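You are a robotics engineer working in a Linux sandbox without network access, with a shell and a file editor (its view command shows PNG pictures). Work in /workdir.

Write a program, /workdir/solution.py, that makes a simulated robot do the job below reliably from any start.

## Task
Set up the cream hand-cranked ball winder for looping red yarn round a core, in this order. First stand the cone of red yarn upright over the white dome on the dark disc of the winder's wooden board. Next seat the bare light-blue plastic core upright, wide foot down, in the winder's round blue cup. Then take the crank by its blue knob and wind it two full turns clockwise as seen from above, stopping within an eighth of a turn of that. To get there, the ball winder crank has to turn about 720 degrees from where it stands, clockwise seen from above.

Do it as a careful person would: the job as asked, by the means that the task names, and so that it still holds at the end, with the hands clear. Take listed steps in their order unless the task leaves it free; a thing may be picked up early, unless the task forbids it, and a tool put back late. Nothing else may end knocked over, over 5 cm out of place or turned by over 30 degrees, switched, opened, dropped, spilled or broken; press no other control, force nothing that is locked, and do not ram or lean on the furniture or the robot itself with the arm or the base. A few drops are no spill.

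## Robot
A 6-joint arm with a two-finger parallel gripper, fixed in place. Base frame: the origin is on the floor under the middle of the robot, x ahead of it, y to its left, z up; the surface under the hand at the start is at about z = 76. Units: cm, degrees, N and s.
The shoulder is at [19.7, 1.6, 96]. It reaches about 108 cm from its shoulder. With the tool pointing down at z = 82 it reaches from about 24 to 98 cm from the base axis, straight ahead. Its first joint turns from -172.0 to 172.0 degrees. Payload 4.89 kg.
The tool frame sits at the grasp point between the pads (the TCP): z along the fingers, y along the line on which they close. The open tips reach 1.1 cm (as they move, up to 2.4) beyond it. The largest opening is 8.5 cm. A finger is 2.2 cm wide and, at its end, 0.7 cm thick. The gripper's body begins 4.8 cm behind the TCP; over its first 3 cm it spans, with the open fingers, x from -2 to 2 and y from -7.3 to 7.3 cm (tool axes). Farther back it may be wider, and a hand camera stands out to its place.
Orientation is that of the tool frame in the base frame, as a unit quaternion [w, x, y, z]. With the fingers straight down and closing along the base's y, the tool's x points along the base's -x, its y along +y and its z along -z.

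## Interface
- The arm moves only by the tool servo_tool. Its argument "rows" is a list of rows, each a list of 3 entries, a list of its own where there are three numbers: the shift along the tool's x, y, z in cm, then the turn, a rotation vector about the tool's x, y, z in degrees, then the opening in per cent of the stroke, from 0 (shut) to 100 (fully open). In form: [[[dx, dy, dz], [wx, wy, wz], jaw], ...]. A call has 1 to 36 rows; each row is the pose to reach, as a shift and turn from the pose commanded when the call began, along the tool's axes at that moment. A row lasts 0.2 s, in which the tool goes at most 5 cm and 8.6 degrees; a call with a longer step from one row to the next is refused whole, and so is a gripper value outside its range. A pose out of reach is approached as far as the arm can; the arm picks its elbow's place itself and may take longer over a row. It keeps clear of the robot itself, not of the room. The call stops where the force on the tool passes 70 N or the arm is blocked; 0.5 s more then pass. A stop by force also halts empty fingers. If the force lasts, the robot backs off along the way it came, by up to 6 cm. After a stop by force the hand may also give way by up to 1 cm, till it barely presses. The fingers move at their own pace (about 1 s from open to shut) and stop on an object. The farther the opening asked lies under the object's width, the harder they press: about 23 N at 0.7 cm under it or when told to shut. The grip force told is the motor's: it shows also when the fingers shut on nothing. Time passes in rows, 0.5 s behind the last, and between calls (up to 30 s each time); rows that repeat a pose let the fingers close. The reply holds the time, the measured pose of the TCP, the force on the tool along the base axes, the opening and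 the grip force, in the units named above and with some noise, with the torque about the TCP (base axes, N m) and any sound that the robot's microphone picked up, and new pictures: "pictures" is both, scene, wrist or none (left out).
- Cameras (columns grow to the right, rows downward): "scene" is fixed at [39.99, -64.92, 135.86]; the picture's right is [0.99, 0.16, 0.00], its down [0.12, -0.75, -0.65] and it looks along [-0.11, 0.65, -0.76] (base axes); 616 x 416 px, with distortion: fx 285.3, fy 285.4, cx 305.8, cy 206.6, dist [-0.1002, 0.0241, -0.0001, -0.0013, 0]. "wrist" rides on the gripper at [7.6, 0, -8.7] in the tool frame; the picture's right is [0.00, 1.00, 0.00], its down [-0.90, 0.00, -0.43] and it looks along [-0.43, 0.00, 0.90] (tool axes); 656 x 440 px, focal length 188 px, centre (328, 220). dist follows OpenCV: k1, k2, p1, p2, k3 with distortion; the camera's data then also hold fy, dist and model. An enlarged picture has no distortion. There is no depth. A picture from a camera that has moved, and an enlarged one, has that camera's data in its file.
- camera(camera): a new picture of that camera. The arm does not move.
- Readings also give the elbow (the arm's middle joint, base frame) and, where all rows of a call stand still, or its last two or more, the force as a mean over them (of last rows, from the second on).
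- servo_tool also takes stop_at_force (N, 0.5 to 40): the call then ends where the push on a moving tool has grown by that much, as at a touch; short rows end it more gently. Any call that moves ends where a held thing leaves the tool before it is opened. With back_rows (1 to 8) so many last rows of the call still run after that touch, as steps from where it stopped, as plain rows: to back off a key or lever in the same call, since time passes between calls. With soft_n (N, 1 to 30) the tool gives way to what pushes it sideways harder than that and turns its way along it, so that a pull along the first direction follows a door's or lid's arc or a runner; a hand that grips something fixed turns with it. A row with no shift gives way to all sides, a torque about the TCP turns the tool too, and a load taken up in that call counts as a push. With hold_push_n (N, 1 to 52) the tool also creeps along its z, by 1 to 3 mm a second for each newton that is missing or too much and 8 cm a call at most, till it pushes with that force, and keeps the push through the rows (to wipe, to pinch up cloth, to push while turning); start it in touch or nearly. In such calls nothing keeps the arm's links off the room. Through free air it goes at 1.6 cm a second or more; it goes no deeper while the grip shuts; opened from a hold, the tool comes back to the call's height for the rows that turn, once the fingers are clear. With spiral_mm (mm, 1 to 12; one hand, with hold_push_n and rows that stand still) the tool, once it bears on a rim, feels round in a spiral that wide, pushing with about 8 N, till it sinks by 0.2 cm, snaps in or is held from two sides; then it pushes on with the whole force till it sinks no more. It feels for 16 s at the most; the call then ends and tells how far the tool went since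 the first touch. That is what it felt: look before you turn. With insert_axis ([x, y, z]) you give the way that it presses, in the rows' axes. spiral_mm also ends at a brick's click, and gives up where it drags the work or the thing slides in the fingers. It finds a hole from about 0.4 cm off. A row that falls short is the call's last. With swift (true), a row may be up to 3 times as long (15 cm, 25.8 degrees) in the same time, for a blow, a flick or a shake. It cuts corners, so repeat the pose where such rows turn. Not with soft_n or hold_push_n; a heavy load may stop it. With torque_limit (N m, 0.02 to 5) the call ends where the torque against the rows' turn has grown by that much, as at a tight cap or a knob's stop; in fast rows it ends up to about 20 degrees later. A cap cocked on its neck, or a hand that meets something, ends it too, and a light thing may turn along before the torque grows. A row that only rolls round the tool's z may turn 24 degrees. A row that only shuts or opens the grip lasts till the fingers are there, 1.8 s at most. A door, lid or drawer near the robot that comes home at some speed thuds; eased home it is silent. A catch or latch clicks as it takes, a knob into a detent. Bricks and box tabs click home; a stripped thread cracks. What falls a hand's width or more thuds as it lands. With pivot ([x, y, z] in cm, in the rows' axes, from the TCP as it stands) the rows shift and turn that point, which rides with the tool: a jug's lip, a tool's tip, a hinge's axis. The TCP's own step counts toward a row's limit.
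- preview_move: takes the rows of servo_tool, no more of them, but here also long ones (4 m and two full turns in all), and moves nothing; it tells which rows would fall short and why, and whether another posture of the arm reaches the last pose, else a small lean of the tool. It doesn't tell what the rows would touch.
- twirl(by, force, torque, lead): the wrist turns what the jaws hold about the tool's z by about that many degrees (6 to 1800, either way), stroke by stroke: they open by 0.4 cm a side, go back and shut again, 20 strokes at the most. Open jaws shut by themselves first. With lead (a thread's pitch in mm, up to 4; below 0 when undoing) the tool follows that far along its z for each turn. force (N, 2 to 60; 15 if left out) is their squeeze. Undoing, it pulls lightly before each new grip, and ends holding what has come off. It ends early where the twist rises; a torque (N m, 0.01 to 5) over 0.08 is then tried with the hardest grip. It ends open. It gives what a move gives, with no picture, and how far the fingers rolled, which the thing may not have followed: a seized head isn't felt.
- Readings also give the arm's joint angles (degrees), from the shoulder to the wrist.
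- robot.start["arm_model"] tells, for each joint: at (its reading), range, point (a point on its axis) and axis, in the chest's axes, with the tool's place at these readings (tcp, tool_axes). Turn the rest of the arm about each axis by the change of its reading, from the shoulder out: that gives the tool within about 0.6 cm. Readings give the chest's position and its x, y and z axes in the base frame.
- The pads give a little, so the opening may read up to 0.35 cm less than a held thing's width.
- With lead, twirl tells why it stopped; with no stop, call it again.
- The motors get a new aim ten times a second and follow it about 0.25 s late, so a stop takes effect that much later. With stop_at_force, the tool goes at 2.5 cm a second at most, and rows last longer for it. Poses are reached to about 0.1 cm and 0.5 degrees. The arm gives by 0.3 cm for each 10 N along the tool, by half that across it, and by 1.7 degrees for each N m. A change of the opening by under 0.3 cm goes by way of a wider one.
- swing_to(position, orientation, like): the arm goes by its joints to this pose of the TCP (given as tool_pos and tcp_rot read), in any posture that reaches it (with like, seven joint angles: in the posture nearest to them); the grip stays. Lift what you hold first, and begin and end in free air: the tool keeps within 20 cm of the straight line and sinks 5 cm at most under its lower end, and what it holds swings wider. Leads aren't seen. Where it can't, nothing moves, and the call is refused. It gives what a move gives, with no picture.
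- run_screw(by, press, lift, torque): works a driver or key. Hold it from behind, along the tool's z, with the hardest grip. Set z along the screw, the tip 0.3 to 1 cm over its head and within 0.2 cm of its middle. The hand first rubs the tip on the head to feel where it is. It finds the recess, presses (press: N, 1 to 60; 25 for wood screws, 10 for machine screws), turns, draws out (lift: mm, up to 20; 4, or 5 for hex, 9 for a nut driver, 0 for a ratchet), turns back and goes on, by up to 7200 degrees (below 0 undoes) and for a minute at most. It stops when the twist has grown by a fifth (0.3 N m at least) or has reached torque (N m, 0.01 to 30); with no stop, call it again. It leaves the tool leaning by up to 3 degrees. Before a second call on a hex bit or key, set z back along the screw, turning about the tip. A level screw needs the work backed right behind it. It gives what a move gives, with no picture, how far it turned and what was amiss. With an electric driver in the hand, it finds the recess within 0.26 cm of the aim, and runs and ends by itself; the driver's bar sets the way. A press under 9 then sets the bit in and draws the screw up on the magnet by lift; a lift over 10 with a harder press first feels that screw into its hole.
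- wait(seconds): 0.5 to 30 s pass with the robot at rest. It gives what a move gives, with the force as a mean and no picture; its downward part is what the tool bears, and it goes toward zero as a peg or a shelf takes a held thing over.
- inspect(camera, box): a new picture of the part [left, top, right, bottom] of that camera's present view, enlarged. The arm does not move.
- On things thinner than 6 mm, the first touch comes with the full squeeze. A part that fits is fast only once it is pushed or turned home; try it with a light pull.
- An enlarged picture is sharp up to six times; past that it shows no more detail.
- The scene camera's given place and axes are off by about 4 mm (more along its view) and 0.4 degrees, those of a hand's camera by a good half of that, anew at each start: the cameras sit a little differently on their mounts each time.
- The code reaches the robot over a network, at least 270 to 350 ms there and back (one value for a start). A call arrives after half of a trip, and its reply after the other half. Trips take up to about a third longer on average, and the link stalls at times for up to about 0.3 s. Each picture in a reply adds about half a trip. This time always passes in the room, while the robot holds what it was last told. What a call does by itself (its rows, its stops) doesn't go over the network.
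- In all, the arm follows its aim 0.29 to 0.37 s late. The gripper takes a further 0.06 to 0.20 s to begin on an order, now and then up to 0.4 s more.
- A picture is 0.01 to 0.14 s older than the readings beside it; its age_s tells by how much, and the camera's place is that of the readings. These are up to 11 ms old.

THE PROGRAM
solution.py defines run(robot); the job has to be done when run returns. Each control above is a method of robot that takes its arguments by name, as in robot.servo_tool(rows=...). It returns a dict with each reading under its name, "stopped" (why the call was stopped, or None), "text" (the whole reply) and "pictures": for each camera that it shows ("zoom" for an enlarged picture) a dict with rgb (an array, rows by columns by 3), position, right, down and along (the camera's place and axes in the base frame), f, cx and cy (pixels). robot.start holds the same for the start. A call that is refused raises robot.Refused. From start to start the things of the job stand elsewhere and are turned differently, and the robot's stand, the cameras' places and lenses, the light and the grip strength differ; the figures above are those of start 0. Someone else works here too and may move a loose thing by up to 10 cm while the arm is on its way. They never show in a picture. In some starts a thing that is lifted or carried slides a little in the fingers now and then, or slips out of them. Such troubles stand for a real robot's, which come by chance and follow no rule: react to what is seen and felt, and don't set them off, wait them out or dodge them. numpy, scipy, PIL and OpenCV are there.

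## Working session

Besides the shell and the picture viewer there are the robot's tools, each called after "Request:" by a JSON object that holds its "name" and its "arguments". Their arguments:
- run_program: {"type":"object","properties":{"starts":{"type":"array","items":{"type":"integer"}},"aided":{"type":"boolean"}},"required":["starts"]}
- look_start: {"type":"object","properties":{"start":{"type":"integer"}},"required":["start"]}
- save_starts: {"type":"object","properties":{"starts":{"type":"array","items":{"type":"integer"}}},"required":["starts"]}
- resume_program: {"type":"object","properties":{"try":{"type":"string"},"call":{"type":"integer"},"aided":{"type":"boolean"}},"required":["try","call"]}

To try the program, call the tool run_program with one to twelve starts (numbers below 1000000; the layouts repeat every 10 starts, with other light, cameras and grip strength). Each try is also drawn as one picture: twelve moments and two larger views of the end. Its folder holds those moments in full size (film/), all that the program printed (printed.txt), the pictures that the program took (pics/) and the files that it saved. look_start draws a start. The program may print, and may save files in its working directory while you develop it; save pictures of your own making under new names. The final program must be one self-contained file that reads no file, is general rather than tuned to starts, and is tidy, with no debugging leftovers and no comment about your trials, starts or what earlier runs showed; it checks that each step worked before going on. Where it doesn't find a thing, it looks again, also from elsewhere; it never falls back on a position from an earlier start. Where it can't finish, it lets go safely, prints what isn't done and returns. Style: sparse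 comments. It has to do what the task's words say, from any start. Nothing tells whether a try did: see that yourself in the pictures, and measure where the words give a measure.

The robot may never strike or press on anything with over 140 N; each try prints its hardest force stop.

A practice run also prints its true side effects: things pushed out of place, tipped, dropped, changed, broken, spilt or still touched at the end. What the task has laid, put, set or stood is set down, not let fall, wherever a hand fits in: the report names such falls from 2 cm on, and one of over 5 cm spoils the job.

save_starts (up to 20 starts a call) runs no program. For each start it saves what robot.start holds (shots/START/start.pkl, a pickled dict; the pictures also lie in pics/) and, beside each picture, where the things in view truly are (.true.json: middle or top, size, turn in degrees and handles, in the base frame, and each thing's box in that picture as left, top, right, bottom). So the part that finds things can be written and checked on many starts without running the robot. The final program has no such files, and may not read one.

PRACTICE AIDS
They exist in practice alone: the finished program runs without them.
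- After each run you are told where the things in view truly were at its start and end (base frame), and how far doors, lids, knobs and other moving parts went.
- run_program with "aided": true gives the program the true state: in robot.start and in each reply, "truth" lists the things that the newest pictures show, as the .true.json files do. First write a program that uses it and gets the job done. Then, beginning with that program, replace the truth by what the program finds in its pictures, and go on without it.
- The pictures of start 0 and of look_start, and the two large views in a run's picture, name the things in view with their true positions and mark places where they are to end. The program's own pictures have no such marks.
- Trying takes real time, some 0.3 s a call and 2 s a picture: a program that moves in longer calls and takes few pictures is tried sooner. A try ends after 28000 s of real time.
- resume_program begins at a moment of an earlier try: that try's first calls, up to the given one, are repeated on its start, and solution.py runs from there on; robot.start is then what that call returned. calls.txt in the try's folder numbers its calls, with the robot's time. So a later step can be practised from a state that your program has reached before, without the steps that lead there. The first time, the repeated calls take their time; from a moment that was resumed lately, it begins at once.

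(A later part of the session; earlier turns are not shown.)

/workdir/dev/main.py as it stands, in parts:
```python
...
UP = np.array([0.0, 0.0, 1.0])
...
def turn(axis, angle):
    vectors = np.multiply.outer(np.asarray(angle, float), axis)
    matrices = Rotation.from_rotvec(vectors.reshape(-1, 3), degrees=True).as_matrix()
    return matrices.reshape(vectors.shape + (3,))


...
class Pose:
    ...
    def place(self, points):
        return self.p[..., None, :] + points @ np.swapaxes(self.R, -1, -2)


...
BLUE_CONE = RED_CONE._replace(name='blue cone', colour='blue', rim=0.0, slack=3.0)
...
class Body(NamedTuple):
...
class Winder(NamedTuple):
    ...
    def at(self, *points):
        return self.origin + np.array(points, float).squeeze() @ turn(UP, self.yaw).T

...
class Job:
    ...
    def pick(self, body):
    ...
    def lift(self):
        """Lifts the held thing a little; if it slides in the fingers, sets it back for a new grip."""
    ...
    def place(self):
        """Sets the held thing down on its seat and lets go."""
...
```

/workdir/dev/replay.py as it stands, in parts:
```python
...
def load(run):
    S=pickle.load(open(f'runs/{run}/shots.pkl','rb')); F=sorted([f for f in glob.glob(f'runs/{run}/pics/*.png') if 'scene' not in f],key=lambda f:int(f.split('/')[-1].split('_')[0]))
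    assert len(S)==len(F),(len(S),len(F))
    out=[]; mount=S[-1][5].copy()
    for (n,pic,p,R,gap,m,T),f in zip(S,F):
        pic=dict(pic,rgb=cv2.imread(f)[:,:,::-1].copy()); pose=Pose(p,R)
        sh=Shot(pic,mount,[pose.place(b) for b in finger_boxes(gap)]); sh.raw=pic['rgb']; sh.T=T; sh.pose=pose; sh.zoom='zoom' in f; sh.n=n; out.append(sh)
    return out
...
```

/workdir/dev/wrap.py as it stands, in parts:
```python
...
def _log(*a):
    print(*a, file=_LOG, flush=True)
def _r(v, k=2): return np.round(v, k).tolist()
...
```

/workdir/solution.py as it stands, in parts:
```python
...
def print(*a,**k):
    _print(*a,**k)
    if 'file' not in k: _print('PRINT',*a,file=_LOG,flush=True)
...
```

Request:
{"name": "run_program", "arguments": {"starts": [119,17,25,28,29,31,34,36], "aided": true}}

```text
start 119: the program ran to its end; ended at 426 s after 152 calls; force stops 0; side effects: none; picture: runs/023_start119/film.png
truly, at the start (base frame, cm): small yarn cone middle [31.3, -31.9, 84.7], turned -145.0 degrees; ball winder cone seat top [69.6, -25.8, 77.8], turned 135.0 degrees; ball winder core middle [92.8, -32.5, 80.7], turned -120.0 degrees; ball winder chuck top [59.5, -18.5, 81.4], turned 135.0 degrees; ball winder crank middle [65.1, -2.8, 82.3], turned to 0.0 degrees (shut 0.0, open 360.0); ball winder guide arm middle [49.5, -12.7, 86.8], turned to 0.0 degrees (shut 0.0, open 75.0); small yarn cone middle [53.0, -34.6, 84.7], turned 135.0 degrees; ball winder chuck middle [59.5, -18.5, 81.1], turned to 0.0 degrees (shut 0.0, open 360.0); spool winder guide arm middle [58.0, -55.9, 89.0], turned to 0.0 degrees (shut 0.0, open 75.0)
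truly, at the end (base frame, cm): small yarn cone middle [69.7, -25.7, 86.5], turned -100.0 degrees; ball winder core middle [59.4, -18.4, 86.1], turned -99.0 degrees; ball winder chuck top [59.5, -18.5, 81.4], turned 135.0 degrees; ball winder crank middle [65.1, -2.9, 82.3], turned to 720.8 degrees (shut 0.0, open 360.0); ball winder guide arm middle [49.5, -12.7, 86.8], turned to 0.0 degrees (shut 0.0, open 75.0); ball winder chuck middle [59.5, -18.5, 81.1], turned to 2883.2 degrees (shut 0.0, open 360.0); small yarn cone middle [53.0, -34.6, 84.7], turned 135.0 degrees
truly, parts that move: ball winder crank turns from 0 (shut) to 360 (open) degrees: 0 at the start, -0.1 to 720.8 on the way, 720.8 at the end; ball winder guide arm turns from 0 (shut) to 75 (open) degrees: 0 at the start, 0 to 0 on the way, 0 at the end; ball winder chuck turns from 0 (shut) to 360 (open) degrees: 0 at the start, -0.2 to 2883.2 on the way, 2883.2 at the end; spool winder guide arm turns from 0 (shut) to 75 (open) degrees: 0 at the start, 0 to 0 on the way, 0 at the end; spool winder run key slides from 0 (shut) to 2 (open) mm: -0 at the start, -0 to -0 on the way, -0 at the end; counter zero key slides from 0 (shut) to 2 (open) mm: -0 at the start, -0 to -0 on the way, -0 at the end; spool winder chuck turns from 0 (shut) to 360 (open) degrees: -0 at the start, -0 to -0 on the way, -0 at the end
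Trying again: the red cone slid in the fingers.
Done: the crank has turned 720 degrees.

start 17: the program ran to its end; ended at 381 s after 132 calls; force stops 0; side effects: none; picture: runs/023_start17/film.png
truly, at the start (base frame, cm): small yarn cone middle [39.2, -33.0, 84.7], turned -58.0 degrees; ball winder cone seat top [69.6, -25.8, 77.8], turned 135.0 degrees; ball winder core middle [93.3, -30.5, 80.7], turned 93.0 degrees; ball winder chuck top [59.5, -18.5, 81.4], turned 135.0 degrees; ball winder crank middle [65.1, -2.8, 82.3], turned to 0.0 degrees (shut 0.0, open 360.0); ball winder guide arm middle [49.5, -12.7, 86.8], turned to 0.0 degrees (shut 0.0, open 75.0)
truly, at the end (base frame, cm): small yarn cone middle [69.6, -25.6, 86.5], turned -29.0 degrees; ball winder core middle [59.6, -18.6, 86.1], turned 102.0 degrees; ball winder chuck top [59.5, -18.5, 81.4], turned 135.0 degrees; ball winder crank middle [65.0, -2.7, 82.3], turned to 718.4 degrees (shut 0.0, open 360.0); ball winder guide arm middle [49.5, -12.7, 86.8], turned to 0.0 degrees (shut 0.0, open 75.0); ball winder chuck middle [59.5, -18.5, 81.1], turned to 2873.6 degrees (shut 0.0, open 360.0); small yarn cone middle [58.7, -40.3, 84.7], turned 135.0 degrees; spool winder guide arm middle [58.0, -55.9, 89.0], turned to 0.0 degrees (shut 0.0, open 75.0)
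truly, parts that move: ball winder crank turns from 0 (shut) to 360 (open) degrees: 0 at the start, -0.1 to 718.4 on the way, 718.4 at the end; ball winder guide arm turns from 0 (shut) to 75 (open) degrees: 0 at the start, 0 to 0 on the way, 0 at the end; ball winder chuck turns from 0 (shut) to 360 (open) degrees: 0 at the start, -0.3 to 2873.6 on the way, 2873.6 at the end; spool winder guide arm turns from 0 (shut) to 75 (open) degrees: 0 at the start, 0 to 0 on the way, 0 at the end; spool winder run key slides from 0 (shut) to 2 (open) mm: -0 at the start, -0 to -0 on the way, -0 at the end; counter zero key slides from 0 (shut) to 2 (open) mm: -0 at the start, -0 to -0 on the way, -0 at the end; spool winder chuck turns from 0 (shut) to 360 (open) degrees: -0 at the start, -0 to -0 on the way, -0 at the end
Done: the crank has turned 719 degrees.

start 25: the program ran to its end; ended at 430 s after 162 calls; force stops 0; side effects: none; picture: runs/023_start25/film.png
truly, at the start (base frame, cm): small yarn cone middle [40.3, -36.5, 84.7], turned 16.0 degrees; ball winder cone seat top [66.1, -29.3, 77.8], turned 135.0 degrees; ball winder core middle [87.5, -40.3, 80.7], turned 32.0 degrees; ball winder chuck top [56.0, -22.1, 81.4], turned 135.0 degrees; ball winder crank middle [61.5, -6.4, 82.3], turned to 0.0 degrees (shut 0.0, open 360.0); ball winder guide arm middle [45.9, -16.3, 86.8], turned to 0.0 degrees (shut 0.0, open 75.0); ball winder chuck middle [56.0, -22.1, 81.1], turned to 0.0 degrees (shut 0.0, open 360.0); small yarn cone middle [55.9, -44.5, 84.7], turned 135.0 degrees; spool winder guide arm middle [54.4, -59.4, 89.0], turned to 0.0 degrees (shut 0.0, open 75.0); spool winder run key middle [65.1, -58.0, 82.4], slid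 to -0.0 (shut 0.0, open 0.2)
truly, at the end (base frame, cm): small yarn cone middle [66.3, -29.2, 86.5], turned 59.0 degrees; ball winder cone seat top [66.1, -29.3, 77.8], turned 135.0 degrees; ball winder core middle [55.9, -22.0, 86.1], turned 32.0 degrees; ball winder chuck top [56.0, -22.1, 81.4], turned 135.0 degrees; ball winder crank middle [61.5, -6.3, 82.3], turned to 719.7 degrees (shut 0.0, open 360.0); ball winder guide arm middle [45.9, -16.3, 86.8], turned to 0.0 degrees (shut 0.0, open 75.0); ball winder chuck middle [56.0, -22.1, 81.1], turned to 2878.8 degrees (shut 0.0, open 360.0); small yarn cone middle [55.9, -44.5, 84.7], turned 135.0 degrees; spool winder guide arm middle [54.4, -59.4, 89.0], turned to 0.0 degrees (shut 0.0, open 75.0)
truly, parts that move: ball winder crank turns from 0 (shut) to 360 (open) degrees: 0 at the start, -1.2 to 719.7 on the way, 719.7 at the end; ball winder guide arm turns from 0 (shut) to 75 (open) degrees: 0 at the start, 0 to 0 on the way, 0 at the end; ball winder chuck turns from 0 (shut) to 360 (open) degrees: 0 at the start, -4.9 to 2878.8 on the way, 2878.8 at the end; spool winder guide arm turns from 0 (shut) to 75 (open) degrees: 0 at the start, 0 to 0 on the way, 0 at the end; spool winder run key slides from 0 (shut) to 2 (open) mm: -0 at the start, -0 to -0 on the way, -0 at the end; counter zero key slides from 0 (shut) to 2 (open) mm: -0 at the start, -0 to -0 on the way, -0 at the end; spool winder chuck turns from 0 (shut) to 360 (open) degrees: -0 at the start, -0 to -0 on the way, -0 at the end
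The red cone has slid in the fingers.
The red cone has slid in the fingers.
Trying again: the red cone hangs by its tip.
Done: the crank has turned 719 degrees.

start 28: the program ran to its end; ended at 375 s after 127 calls; force stops 0; side effects: none; picture: runs/023_start28/film.png
truly, at the start (base frame, cm): small yarn cone middle [45.5, -34.7, 84.7], turned -133.0 degrees; ball winder cone seat top [69.6, -25.8, 77.8], turned 135.0 degrees; ball winder core middle [94.0, -43.0, 80.7], turned -100.0 degrees; ball winder chuck top [59.5, -18.5, 81.4], turned 135.0 degrees; ball winder crank middle [65.1, -2.8, 82.3], turned to 0.0 degrees (shut 0.0, open 360.0); small yarn cone middle [57.3, -38.9, 84.7], turned 135.0 degrees; spool winder guide arm middle [58.0, -55.9, 89.0], turned to 0.0 degrees (shut 0.0, open 75.0); ball winder guide arm middle [49.5, -12.7, 86.8], turned to 0.0 degrees (shut 0.0, open 75.0); ball winder chuck middle [59.5, -18.5, 81.1], turned to 0.0 degrees (shut 0.0, open 360.0); spool winder chuck middle [63.6, -65.1, 83.5], turned to -0.0 degrees (shut 0.0, open 360.0); counter zero key middle [73.2, -59.0, 82.4], slid to -0.0 (shut 0.0, open 0.2)
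truly, at the end (base frame, cm): small yarn cone middle [69.6, -25.7, 86.5], turned -104.0 degrees; ball winder cone seat top [69.6, -25.8, 77.8], turned 135.0 degrees; ball winder core middle [59.5, -18.5, 86.1], turned -122.0 degrees; ball winder chuck top [59.5, -18.5, 81.4], turned 135.0 degrees; ball winder crank middle [65.0, -2.7, 82.3], turned to 717.4 degrees (shut 0.0, open 360.0); ball winder guide arm middle [49.5, -12.7, 86.8], turned to 0.0 degrees (shut 0.0, open 75.0); ball winder chuck middle [59.5, -18.5, 81.1], turned to 2869.7 degrees (shut 0.0, open 360.0); small yarn cone middle [57.3, -38.9, 84.7], turned 135.0 degrees; spool winder guide arm middle [58.0, -55.9, 89.0], turned to 0.0 degrees (shut 0.0, open 75.0)
truly, parts that move: ball winder crank turns from 0 (shut) to 360 (open) degrees: 0 at the start, -3.1 to 717.4 on the way, 717.4 at the end; spool winder guide arm turns from 0 (shut) to 75 (open) degrees: 0 at the start, 0 to 0 on the way, 0 at the end; ball winder guide arm turns from 0 (shut) to 75 (open) degrees: 0 at the start, 0 to 0 on the way, 0 at the end; ball winder chuck turns from 0 (shut) to 360 (open) degrees: 0 at the start, -12.5 to 2869.7 on the way, 2869.7 at the end; spool winder chuck turns from 0 (shut) to 360 (open) degrees: -0 at the start, -0 to -0 on the way, -0 at the end; counter zero key slides from 0 (shut) to 2 (open) mm: -0 at the start, -0 to -0 on the way, -0 at the end; spool winder run key slides from 0 (shut) to 2 (open) mm: -0 at the start, -0 to -0 on the way, -0 at the end
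Done: the crank has turned 718 degrees.

start 29: the program ran to its end; ended at 408 s after 145 calls; force stops 0; side effects: none; picture: runs/023_start29/film.png
truly, at the start (base frame, cm): small yarn cone middle [31.3, -31.9, 84.7], turned -145.0 degrees; ball winder cone seat top [69.6, -25.8, 77.8], turned 135.0 degrees; ball winder core middle [92.8, -32.5, 80.7], turned -120.0 degrees; ball winder chuck top [59.5, -18.5, 81.4], turned 135.0 degrees; ball winder crank middle [65.1, -2.8, 82.3], turned to 0.0 degrees (shut 0.0, open 360.0); small yarn cone middle [53.0, -34.6, 84.7], turned 135.0 degrees; spool winder guide arm middle [58.0, -55.9, 89.0], turned to 0.0 degrees (shut 0.0, open 75.0); ball winder guide arm middle [49.5, -12.7, 86.8], turned to 0.0 degrees (shut 0.0, open 75.0); ball winder chuck middle [59.5, -18.5, 81.1], turned to 0.0 degrees (shut 0.0, open 360.0); spool winder cord middle [32.1, -59.7, 76.6]; desk lamp plug middle [20.5, -64.1, 82.8], turned 135.0 degrees; spool winder chuck middle [63.6, -65.1, 83.5], turned to -0.0 degrees (shut 0.0, open 360.0)
truly, at the end (base frame, cm): small yarn cone middle [69.5, -25.6, 86.5], turned -85.0 degrees; ball winder core middle [59.5, -18.5, 86.1], turned -169.0 degrees; ball winder chuck top [59.5, -18.5, 81.4], turned 135.0 degrees; ball winder crank middle [65.0, -2.8, 82.3], turned to 719.2 degrees (shut 0.0, open 360.0); ball winder guide arm middle [49.5, -12.7, 86.8], turned to 0.0 degrees (shut 0.0, open 75.0); ball winder chuck middle [59.5, -18.5, 81.1], turned to 2876.9 degrees (shut 0.0, open 360.0); small yarn cone middle [53.0, -34.6, 84.7], turned 135.0 degrees; spool winder guide arm middle [58.0, -55.9, 89.0], turned to 0.0 degrees (shut 0.0, open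 75.0)
truly, parts that move: ball winder crank turns from 0 (shut) to 360 (open) degrees: 0 at the start, -0.9 to 719.2 on the way, 719.2 at the end; spool winder guide arm turns from 0 (shut) to 75 (open) degrees: 0 at the start, 0 to 0 on the way, 0 at the end; ball winder guide arm turns from 0 (shut) to 75 (open) degrees: 0 at the start, 0 to 0 on the way, 0 at the end; ball winder chuck turns from 0 (shut) to 360 (open) degrees: 0 at the start, -3.7 to 2876.9 on the way, 2876.9 at the end; spool winder chuck turns from 0 (shut) to 360 (open) degrees: -0 at the start, -0 to -0 on the way, -0 at the end; spool winder run key slides from 0 (shut) to 2 (open) mm: -0 at the start, -0 to -0 on the way, -0 at the end; counter zero key slides from 0 (shut) to 2 (open) mm: -0 at the start, -0 to -0 on the way, -0 at the end
Done: the crank has turned 720 degrees.

start 31: the program ran to its end; ended at 417 s after 145 calls; force stops 0; side effects: none; picture: runs/023_start31/film.png
truly, at the start (base frame, cm): small yarn cone middle [36.1, -77.2, 84.7], turned 2.0 degrees; ball winder cone seat top [57.5, -49.0, 77.8], turned 180.0 degrees; ball winder core middle [83.9, -24.4, 80.7], turned 117.0 degrees; ball winder chuck top [45.2, -51.0, 81.4], turned 180.0 degrees; ball winder crank middle [38.0, -36.0, 82.3], turned to 0.0 degrees (shut 0.0, open 360.0); ball winder chuck middle [45.2, -51.0, 81.1], turned to 0.0 degrees (shut 0.0, open 360.0); ball winder guide arm middle [34.0, -54.0, 86.8], turned to 0.0 degrees (shut 0.0, open 75.0)
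truly, at the end (base frame, cm): small yarn cone middle [57.3, -49.1, 86.5], turned 31.0 degrees; ball winder core middle [45.2, -50.9, 86.1], turned 140.0 degrees; ball winder chuck top [45.2, -51.0, 81.4], turned 180.0 degrees; ball winder crank middle [38.0, -36.0, 82.3], turned to 720.7 degrees (shut 0.0, open 360.0); ball winder guide arm middle [34.0, -54.0, 86.8], turned to 0.0 degrees (shut 0.0, open 75.0); ball winder chuck middle [45.2, -51.0, 81.1], turned to 2882.8 degrees (shut 0.0, open 360.0); small yarn cone middle [55.0, -60.7, 84.8], turned 180.0 degrees
truly, parts that move: ball winder crank turns from 0 (shut) to 360 (open) degrees: 0 at the start, 0 to 720.7 on the way, 720.7 at the end; ball winder chuck turns from 0 (shut) to 360 (open) degrees: 0 at the start, 0 to 2882.8 on the way, 2882.8 at the end; ball winder guide arm turns from 0 (shut) to 75 (open) degrees: 0 at the start, 0 to 0 on the way, 0 at the end; spool winder run key slides from 0 (shut) to 2 (open) mm: -0 at the start, -0 to -0 on the way, -0 at the end; spool winder guide arm turns from 0 (shut) to 75 (open) degrees: 0 at the start, 0 to 0 on the way, 0 at the end; counter zero key slides from 0 (shut) to 2 (open) mm: -0 at the start, -0 to -0 on the way, -0 at the end; spool winder chuck turns from 0 (shut) to 360 (open) degrees: -0 at the start, -0 to -0 on the way, -0 at the end
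Done: the crank has turned 719 degrees.

start 34: the program ran to its end; ended at 367 s after 133 calls; force stops 0; side effects: none; picture: runs/023_start34/film.png
truly, at the start (base frame, cm): small yarn cone middle [45.0, -44.3, 84.7], turned -133.0 degrees; ball winder cone seat top [66.1, -29.3, 77.8], turned 135.0 degrees; ball winder core middle [73.5, -47.4, 80.7], turned 114.0 degrees; ball winder chuck top [56.0, -22.1, 81.4], turned 135.0 degrees; ball winder crank middle [61.5, -6.4, 82.3], turned to 0.0 degrees (shut 0.0, open 360.0); ball winder guide arm middle [45.9, -16.3, 86.8], turned to 0.0 degrees (shut 0.0, open 75.0); ball winder chuck middle [56.0, -22.1, 81.1], turned to 0.0 degrees (shut 0.0, open 360.0); small yarn cone middle [57.3, -46.0, 84.7], turned 135.0 degrees; spool winder guide arm middle [54.4, -59.4, 89.0], turned to 0.0 degrees (shut 0.0, open 75.0)
truly, at the end (base frame, cm): small yarn cone middle [66.0, -29.3, 86.5], turned -88.0 degrees; ball winder core middle [55.8, -22.2, 86.1], turned 142.0 degrees; ball winder chuck top [56.0, -22.1, 81.4], turned 135.0 degrees; ball winder crank middle [61.5, -6.3, 82.3], turned to 719.2 degrees (shut 0.0, open 360.0); ball winder guide arm middle [45.9, -16.3, 86.8], turned to 0.0 degrees (shut 0.0, open 75.0); ball winder chuck middle [56.0, -22.1, 81.1], turned to 2876.8 degrees (shut 0.0, open 360.0); small yarn cone middle [57.3, -46.0, 84.7], turned 135.0 degrees
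truly, parts that move: ball winder crank turns from 0 (shut) to 360 (open) degrees: 0 at the start, 0 to 719.4 on the way, 719.2 at the end; ball winder guide arm turns from 0 (shut) to 75 (open) degrees: 0 at the start, 0 to 0 on the way, 0 at the end; ball winder chuck turns from 0 (shut) to 360 (open) degrees: 0 at the start, 0 to 2877.5 on the way, 2876.8 at the end; spool winder guide arm turns from 0 (shut) to 75 (open) degrees: 0 at the start, 0 to 0 on the way, 0 at the end; spool winder run key slides from 0 (shut) to 2 (open) mm: -0 at the start, -0 to -0 on the way, -0 at the end; counter zero key slides from 0 (shut) to 2 (open) mm: -0 at the start, -0 to -0 on the way, -0 at the end; spool winder chuck turns from 0 (shut) to 360 (open) degrees: -0 at the start, -0 to -0 on the way, -0 at the end
Done: the crank has turned 719 degrees.

start 36: the program ran to its end; ended at 393 s after 136 calls; force stops 0; side effects: none; picture: runs/023_start36/film.png
truly, at the start (base frame, cm): small yarn cone middle [40.2, -30.9, 84.7], turned 57.0 degrees; ball winder cone seat top [69.6, -25.8, 77.8], turned 135.0 degrees; ball winder core middle [90.0, -14.9, 80.7], turned -67.0 degrees; ball winder chuck top [59.5, -18.5, 81.4], turned 135.0 degrees; ball winder crank middle [65.1, -2.8, 82.3], turned to 0.0 degrees (shut 0.0, open 360.0); spool winder plug middle [13.7, -57.3, 82.8], turned 135.0 degrees; desk lamp plug middle [20.5, -64.1, 82.8], turned 135.0 degrees; small yarn cone middle [52.9, -34.5, 84.7], turned 135.0 degrees; spool winder cord middle [32.1, -59.7, 76.6]; spool winder guide arm middle [58.0, -55.9, 89.0], turned to 0.0 degrees (shut 0.0, open 75.0); desk lamp cord middle [29.0, -67.2, 76.7]; ball winder guide arm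 middle [49.5, -12.7, 86.8], turned to 0.0 degrees (shut 0.0, open 75.0)
truly, at the end (base frame, cm): small yarn cone middle [69.4, -25.8, 86.5], turned 102.0 degrees; ball winder core middle [59.6, -18.6, 86.1], turned -88.0 degrees; ball winder chuck top [59.5, -18.5, 81.4], turned 135.0 degrees; ball winder crank middle [65.0, -2.8, 82.3], turned to 718.8 degrees (shut 0.0, open 360.0); ball winder guide arm middle [49.5, -12.7, 86.8], turned to 0.0 degrees (shut 0.0, open 75.0); ball winder chuck middle [59.5, -18.5, 81.1], turned to 2875.4 degrees (shut 0.0, open 360.0); small yarn cone middle [52.9, -34.5, 84.7], turned 135.0 degrees; spool winder guide arm middle [58.0, -55.9, 89.0], turned to 0.0 degrees (shut 0.0, open 75.0)
truly, parts that move: ball winder crank turns from 0 (shut) to 360 (open) degrees: 0 at the start, -2.1 to 718.8 on the way, 718.8 at the end; spool winder guide arm turns from 0 (shut) to 75 (open) degrees: 0 at the start, 0 to 0 on the way, 0 at the end; ball winder guide arm turns from 0 (shut) to 75 (open) degrees: 0 at the start, 0 to 0 on the way, 0 at the end; ball winder chuck turns from 0 (shut) to 360 (open) degrees: 0 at the start, -8.2 to 2875.4 on the way, 2875.4 at the end; spool winder run key slides from 0 (shut) to 2 (open) mm: -0 at the start, -0 to -0 on the way, -0 at the end; spool winder chuck turns from 0 (shut) to 360 (open) degrees: -0 at the start, -0 to -0 on the way, -0 at the end; counter zero key slides from 0 (shut) to 2 (open) mm: -0 at the start, -0 to -0 on the way, -0 at the end; desk lamp switch slides from 0 (shut) to 2 (open) mm: -0 at the start, -0 to -0 on the way, -0 at the end
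Done: the crank has turned 719 degrees.
```

```bash
cd /workdir; cp dev/main.py solution.py; grep -E '^(load|picked|PRINT|release|parked|locate blue)' runs/023_start25/log.txt | cut -c1-175 | head -30; echo; grep -E '^(load|picked|PRINT|release|parked|locate blue|  route|setting|hold)' runs/023_start31/log.txt | cut -c1-175 | sed -n 4,24p; python - <<'EOF'
import sys,pickle; sys.path.insert(0,'dev')
S=pickle.load(open('runs/023_start31/shots.pkl','rb'))
print([(s[0],s[-1].get('blue cone')) for s in S[::6]])
EOF
```

```text
locate blue cone [1, 3, 5] blue cone c=[56.2, -44.7, 84.7] tilt=0.0 ERR=[0.27, -0.23, -0.0] truetilt=0 True [0.9] [0.9, 0.66, 0.64, 0.56] cpu 1.8
locate blue cone [1, 3, 5, 7, 9] blue cone c=[55.8, -44.5, 84.7] tilt=0.0 ERR=[-0.05, 0.04, -0.0] truetilt=0 True [0.91] [0.91, 0.91, 0.64, 0.31] cpu 1.2
picked call 24 gap 6.97 34.4 held [0.09, 0.0, 13.44] [-0.004, -0.0, -1.0]
load call 27 [0.18, 0.09, 13.4] [0.009, -0.004, -1.0] red cone c=[40.2, -36.4, 87.0] tilt=0.6 ERR=[0.03, 0.15, 0.05] truetilt=0 [0.91, 0.91, 0.74, 0.73] gap 6.92
PRINT The red cone has slid in the fingers.
load call 30 [0.14, 0.09, 15.51] [0.006, -0.002, -1.0] red cone c=[46.9, -35.0, 85.0] tilt=0.1 ERR=[0.04, 0.06, 0.31] truetilt=0 [0.91, 0.91, 0.74, 0.73] gap 6.27
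PRINT The red cone has slid in the fingers.
load call 33 [0.7, -0.83, 17.51] [-0.021, 0.057, -0.998] red cone c=[50.7, -34.0, 85.2] tilt=4.1 ERR=[0.13, -0.01, 0.26] truetilt=4 [0.91, 0.91, 0.74, 0.73] gap 5.99
PRINT Trying again: the red cone hangs by its tip.
parked core c=[87.7, -40.5, 80.7] tilt=0.0 ERR=[0.18, -0.21, 0.05] truetilt=0 cpu 3.0
release call 36 foot [43.17, -34.64, 76.27] F [0.5, 0.8, -0.3] t 101.9
picked call 51 gap 6.99 34.4 held [0.08, -0.0, 13.41] [0.002, 0.0, -1.0]
load call 54 [-0.11, -0.05, 13.43] [0.027, 0.0, -1.0] red cone c=[43.1, -34.5, 87.1] tilt=1.4 ERR=[0.03, 0.07, -0.04] truetilt=0 [0.89, 0.89, 0.89, 0.69] gap 6.99
load call 58 [-0.07, -0.07, 13.43] [0.029, -0.001, -1.0] red cone c=[54.3, -31.2, 89.2] tilt=0.1 ERR=[0.08, 0.07, 0.03] truetilt=1 [0.89, 0.89, 0.89, 0.69] gap 6.99
release call 65 foot [66.17, -29.21, 77.92] F [-0.3, 0.6, 0.9] t 163.3
picked call 81 gap 3.56 35.0 held [1.83, -0.0, 6.24] [-0.276, 0.0, -0.961]
load call 84 [1.89, 0.04, 6.1] [-0.254, 0.001, -0.967] core c=[87.1, -40.2, 83.4] tilt=1.3 ERR=[-0.19, -0.01, 0.13] truetilt=0 [0.97, 0.97, 0.97, 0.61] gap 3.56
load call 93 [1.87, 0.06, 6.3] [-0.259, 0.006, -0.966] core c=[64.0, -15.1, 87.4] tilt=0.4 ERR=[-0.03, 0.06, 0.07] truetilt=2 [0.97, 0.97, 0.97, 0.61] gap 3.56
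release call 100 foot [55.94, -21.99, 81.53] F [0.0, -0.3, 0.0] t 240.3
locate blue cone [35, 36, 37] blue cone c=[55.8, -44.4, 84.7] tilt=0.0 ERR=[-0.11, 0.05, -0.0] truetilt=0 True [0.88] [0.89, 0.79, 0.57, 0.57] cpu 0.7
PRINT Done: the crank has turned 719 degrees.

locate blue cone [1, 3, 5] blue cone c=[55.3, -60.6, 84.7] tilt=0.0 ERR=[0.29, 0.06, -0.1] truetilt=1 True [0.94] [0.95, 0.94, 0.81, 0.64] cpu 1.5
  route [46.0, -54.0, 102.0] [[46.0, -53.0, 98.0], [47.0, -52.0, 98.0], [47.0, -50.0, 98.0], [48.0, -49.0, 98.0], [48.0, -48.0, 94.0]] top 100.1 cpu 0.2
  route [48.0, -48.0, 94.0] [[49.0, -48.0, 96.0], [50.0, -47.0, 98.0], [51.0, -46.0, 98.0], [52.0, -46.0, 98.0], [52.0, -45.0, 96.0], [53.0, -45.0, 92.0]] top 98.1 cpu 0.1
locate blue cone [1, 3, 5, 7, 9] blue cone c=[54.9, -60.8, 84.7] tilt=0.0 ERR=[-0.11, -0.07, -0.12] truetilt=1 True [0.95] [0.96, 0.96, 0.53] cpu 1.5
hold [36.0, -77.2, 89.3] az=-165 lean=0 cpu 0.1
  route [53.0, -45.0, 92.0] [[53.0, -45.0, 95.0], [49.0, -52.0, 98.0], [45.0, -60.0, 98.0], [40.0, -69.0, 98.0], [36.0, -77.0, 98.0]] top 98.3 cpu 0.1
picked call 26 gap 6.95 25.2 held [-0.03, 0.0, 13.45] [0.002, 0.0, -1.0]
load call 29 [-0.04, 0.04, 13.25] [0.013, -0.008, -1.0] red cone c=[36.0, -77.4, 87.2] tilt=1.0 ERR=[-0.06, -0.08, 0.17] truetilt=0 [0.94, 0.94, 0.81, 0.76] gap 6.95
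setting [57.5, -49.0, 91.0] az=-135 lean=1
  route [36.0, -77.0, 92.0] [[40.0, -72.0, 92.0], [42.0, -63.0, 92.0], [44.0, -57.0, 98.0], [49.0, -50.0, 99.0], [57.0, -49.0, 96.0]] top 98.7 cpu 0.2
  route [36.0, -77.0, 92.0] [[37.0, -75.0, 92.0], [41.0, -66.0, 92.0], [44.0, -59.0, 96.0], [47.0, -51.0, 99.0], [51.0, -43.0, 96.0]] top 98.7 cpu 0.2
load call 37 [-0.08, 0.0, 13.36] [0.025, 0.003, -1.0] red cone c=[50.3, -43.4, 91.0] tilt=1.1 ERR=[-0.05, -0.06, 0.12] truetilt=1 [0.94, 0.94, 0.81, 0.76] gap 6.92
setting [57.6, -48.9, 91.1] az=-135 lean=1
  route [51.0, -43.0, 96.0] [[52.0, -45.0, 96.0], [54.0, -46.0, 96.0], [56.0, -48.0, 96.0], [58.0, -49.0, 96.0]] top 95.8 cpu 0.2
release call 43 foot [57.38, -49.04, 77.97] F [0.7, -0.1, -1.4] t 124.8
  route [58.0, -49.0, 100.0] [[55.0, -50.0, 101.0], [52.0, -51.0, 101.0], [50.0, -52.0, 104.0], [49.0, -52.0, 108.0]] top 107.8 cpu 0.2
  route [49.0, -52.0, 108.0] [[50.0, -52.0, 107.0], [53.0, -51.0, 107.0], [55.0, -50.0, 107.0], [58.0, -49.0, 107.0], [60.0, -48.0, 109.0]] top 109.4 cpu 0.1
  route [60.0, -48.0, 109.0] [[63.0, -43.0, 102.0], [69.0, -34.0, 102.0], [75.0, -25.0, 102.0], [80.0, -16.0, 102.0]] top 106.7 cpu 0.1
hold [84.0, -24.7, 82.4] az=120 lean=0 cpu 0.1
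  route [80.0, -16.0, 102.0] [[81.0, -17.0, 100.0], [81.0, -19.0, 98.0], [83.0, -22.0, 98.0], [83.0, -23.0, 95.0], [84.0, -25.0, 91.0]] top 100.5 cpu 0.1
hold [90.7, -21.3, 82.4] az=120 lean=8 cpu 0.1
[(0, None), (10, (array([ 55. , -60.7,  84.8]), 1)), (25, (array([ 55. , -60.7,  84.8]), 1)), (50, (array([ 55. , -60.7,  84.8]), 1)), (67, (array([ 55. , -60.7,  84.8]), 1)), (93, (array([ 55. , -60.7,  84.8]), 1)), (141, (array([ 55. , -60.7,  84.8]), 1))]
```

```bash
cd /workdir; cat > dev/extra.py <<'EOF'

_setup=Job.set_up
def _setup2(s):
    b=s.bodies[BLUE_CONE]; u=(b.foot-s.winder.origin)@turn(UP,s.winder.yaw)
    s.goals[BLUE_CONE]=Body(BLUE_CONE,s.winder.at((u[0]-3.5,u[1]+4.5,0)))
    s.pick(b); s.lift(); s.place(); s.fresh=[]; s.mishap=True
    _log('INJECT moved blue',_r(b.foot),_r(s.goals[BLUE_CONE].foot))
    s.bodies[BLUE_CONE]=b
    _setup(s)
Job.set_up=_setup2
Job.wind=lambda s:None
EOF
cat dev/main.py dev/wrap.py dev/extra.py > solution.py
```

```text
(no output)
```

Request:
{"name": "run_program", "arguments": {"starts": [9,3,7], "aided": true}}

```text
start 9: the program ran to its end; ended at 395 s after 155 calls; force stops 0; side effects: none; picture: runs/024_start9/film.png
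truly, at the start (base frame, cm): small yarn cone middle [31.3, -31.9, 84.7], turned -145.0 degrees; ball winder cone seat top [69.6, -25.8, 77.8], turned 135.0 degrees; ball winder core middle [92.8, -32.5, 80.7], turned -120.0 degrees; ball winder chuck top [59.5, -18.5, 81.4], turned 135.0 degrees; ball winder crank middle [65.1, -2.8, 82.3], turned to 0.0 degrees (shut 0.0, open 360.0); small yarn cone middle [53.0, -34.6, 84.7], turned 135.0 degrees; ball winder guide arm middle [49.5, -12.7, 86.8], turned to 0.0 degrees (shut 0.0, open 75.0); spool winder plug middle [13.7, -57.3, 82.8], turned 135.0 degrees; desk lamp plug middle [20.5, -64.1, 82.8], turned 135.0 degrees; spool winder cord middle [32.1, -59.7, 76.6]; spool winder guide arm middle [58.0, -55.9, 89.0], turned to 0.0 degrees (shut 0.0, open 75.0)
truly, at the end (base frame, cm): small yarn cone middle [69.9, -25.8, 86.5], turned -100.0 degrees; ball winder core middle [59.6, -18.5, 86.1], turned 151.0 degrees; ball winder chuck top [59.5, -18.5, 81.4], turned 135.0 degrees; ball winder crank middle [65.1, -2.8, 82.3], turned to -0.0 degrees (shut 0.0, open 360.0); ball winder guide arm middle [49.5, -12.7, 86.8], turned to 0.0 degrees (shut 0.0, open 75.0); ball winder chuck middle [59.5, -18.5, 81.1], turned to -0.0 degrees (shut 0.0, open 360.0); small yarn cone middle [53.2, -34.8, 84.7], turned 135.0 degrees
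truly, parts that move: ball winder crank turns from 0 (shut) to 360 (open) degrees: 0 at the start, 0 to 0 on the way, -0 at the end; ball winder guide arm turns from 0 (shut) to 75 (open) degrees: 0 at the start, 0 to 0 on the way, 0 at the end; spool winder guide arm turns from 0 (shut) to 75 (open) degrees: 0 at the start, 0 to 0 on the way, 0 at the end; ball winder chuck turns from 0 (shut) to 360 (open) degrees: 0 at the start, 0 to 0 on the way, -0 at the end; spool winder run key slides from 0 (shut) to 2 (open) mm: -0 at the start, -0 to -0 on the way, -0 at the end; counter zero key slides from 0 (shut) to 2 (open) mm: -0 at the start, -0 to -0 on the way, -0 at the end; spool winder chuck turns from 0 (shut) to 360 (open) degrees: -0 at the start, -0 to -0 on the way, -0 at the end
Done: the crank has turned 0 degrees.

start 3: the program ran to its end; ended at 388 s after 160 calls; force stops 0; side effects: none; picture: runs/024_start3/film.png
truly, at the start (base frame, cm): small yarn cone middle [38.5, -32.2, 84.7], turned -35.0 degrees; ball winder cone seat top [66.1, -29.3, 77.8], turned 135.0 degrees; ball winder core middle [82.2, -28.4, 80.7], turned -149.0 degrees; ball winder chuck top [56.0, -22.1, 81.4], turned 135.0 degrees; ball winder crank middle [61.5, -6.4, 82.3], turned to 0.0 degrees (shut 0.0, open 360.0); ball winder guide arm middle [45.9, -16.3, 86.8], turned to 0.0 degrees (shut 0.0, open 75.0); ball winder chuck middle [56.0, -22.1, 81.1], turned to 0.0 degrees (shut 0.0, open 360.0); small yarn cone middle [57.3, -46.0, 84.7], turned 135.0 degrees; spool winder guide arm middle [54.4, -59.4, 89.0], turned to 0.0 degrees (shut 0.0, open 75.0)
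truly, at the end (base frame, cm): small yarn cone middle [66.2, -29.4, 86.5], turned -19.0 degrees; ball winder cone seat top [66.1, -29.3, 77.8], turned 135.0 degrees; ball winder core middle [55.9, -22.2, 86.1], turned -177.0 degrees; ball winder chuck top [56.0, -22.1, 81.4], turned 135.0 degrees; ball winder crank middle [61.5, -6.4, 82.3], turned to 0.1 degrees (shut 0.0, open 360.0); ball winder guide arm middle [45.9, -16.3, 86.8], turned to 0.0 degrees (shut 0.0, open 75.0); ball winder chuck middle [56.0, -22.1, 81.1], turned to 0.3 degrees (shut 0.0, open 360.0); small yarn cone middle [57.3, -46.1, 84.7], turned 67.0 degrees; spool winder guide arm middle [54.4, -59.4, 89.0], turned to 0.0 degrees (shut 0.0, open 75.0)
truly, parts that move: ball winder crank turns from 0 (shut) to 360 (open) degrees: 0 at the start, 0 to 0.1 on the way, 0.1 at the end; ball winder guide arm turns from 0 (shut) to 75 (open) degrees: 0 at the start, 0 to 0 on the way, 0 at the end; ball winder chuck turns from 0 (shut) to 360 (open) degrees: 0 at the start, 0 to 0.3 on the way, 0.3 at the end; spool winder guide arm turns from 0 (shut) to 75 (open) degrees: 0 at the start, 0 to 0 on the way, 0 at the end; spool winder run key slides from 0 (shut) to 2 (open) mm: -0 at the start, -0 to -0 on the way, -0 at the end; counter zero key slides from 0 (shut) to 2 (open) mm: -0 at the start, -0 to -0 on the way, -0 at the end; spool winder chuck turns from 0 (shut) to 360 (open) degrees: -0 at the start, -0 to -0 on the way, -0 at the end; desk lamp switch slides from 0 (shut) to 2 (open) mm: -0 at the start, -0 to -0 on the way, -0 at the end
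The red cone has slid in the fingers.
The blue cone has slid in the fingers.
Done: the crank has turned 0 degrees.

start 7: the program ran to its end; ended at 409 s after 159 calls; force stops 0; side effects: none; picture: runs/024_start7/film.png
truly, at the start (base frame, cm): small yarn cone middle [39.2, -33.0, 84.7], turned -58.0 degrees; ball winder cone seat top [69.6, -25.8, 77.8], turned 135.0 degrees; ball winder core middle [93.3, -30.5, 80.7], turned 93.0 degrees; ball winder chuck top [59.5, -18.5, 81.4], turned 135.0 degrees; ball winder crank middle [65.1, -2.8, 82.3], turned to 0.0 degrees (shut 0.0, open 360.0); ball winder guide arm middle [49.5, -12.7, 86.8], turned to 0.0 degrees (shut 0.0, open 75.0); ball winder chuck middle [59.5, -18.5, 81.1], turned to 0.0 degrees (shut 0.0, open 360.0); small yarn cone middle [58.7, -40.3, 84.7], turned 135.0 degrees
truly, at the end (base frame, cm): small yarn cone middle [69.6, -25.9, 86.5], turned -13.0 degrees; ball winder core middle [59.6, -18.7, 86.1], turned 63.0 degrees; ball winder chuck top [59.5, -18.5, 81.4], turned 135.0 degrees; ball winder crank middle [65.1, -2.8, 82.3], turned to 0.1 degrees (shut 0.0, open 360.0); ball winder guide arm middle [49.5, -12.7, 86.8], turned to 0.0 degrees (shut 0.0, open 75.0); ball winder chuck middle [59.5, -18.5, 81.1], turned to 0.3 degrees (shut 0.0, open 360.0); small yarn cone middle [58.7, -40.2, 84.7], turned 112.0 degrees
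truly, parts that move: ball winder crank turns from 0 (shut) to 360 (open) degrees: 0 at the start, 0 to 0.1 on the way, 0.1 at the end; ball winder guide arm turns from 0 (shut) to 75 (open) degrees: 0 at the start, 0 to 0 on the way, 0 at the end; ball winder chuck turns from 0 (shut) to 360 (open) degrees: 0 at the start, 0 to 0.3 on the way, 0.3 at the end; spool winder guide arm turns from 0 (shut) to 75 (open) degrees: 0 at the start, 0 to 0 on the way, 0 at the end; spool winder run key slides from 0 (shut) to 2 (open) mm: -0 at the start, -0 to -0 on the way, -0 at the end; counter zero key slides from 0 (shut) to 2 (open) mm: -0 at the start, -0 to -0 on the way, -0 at the end; spool winder chuck turns from 0 (shut) to 360 (open) degrees: -0 at the start, -0 to -0 on the way, -0 at the end; desk lamp switch slides from 0 (shut) to 2 (open) mm: -0 at the start, -0 to -0 on the way, -0 at the end
The red cone has slid in the fingers.
Done: the crank has turned 0 degrees.
```

```bash
cd /workdir; cp dev/main.py dev/main_v6.py; cp dev/main.py solution.py; python -m pyflakes solution.py 2>&1 | head; awk 'length>120' solution.py; grep -nE "open\(|truth|pickle|imwrite" solution.py; diff dev/main_v5.py solution.py | grep -c '^[<>]'
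```

```text
python3.13: No module named pyflakes
70
```

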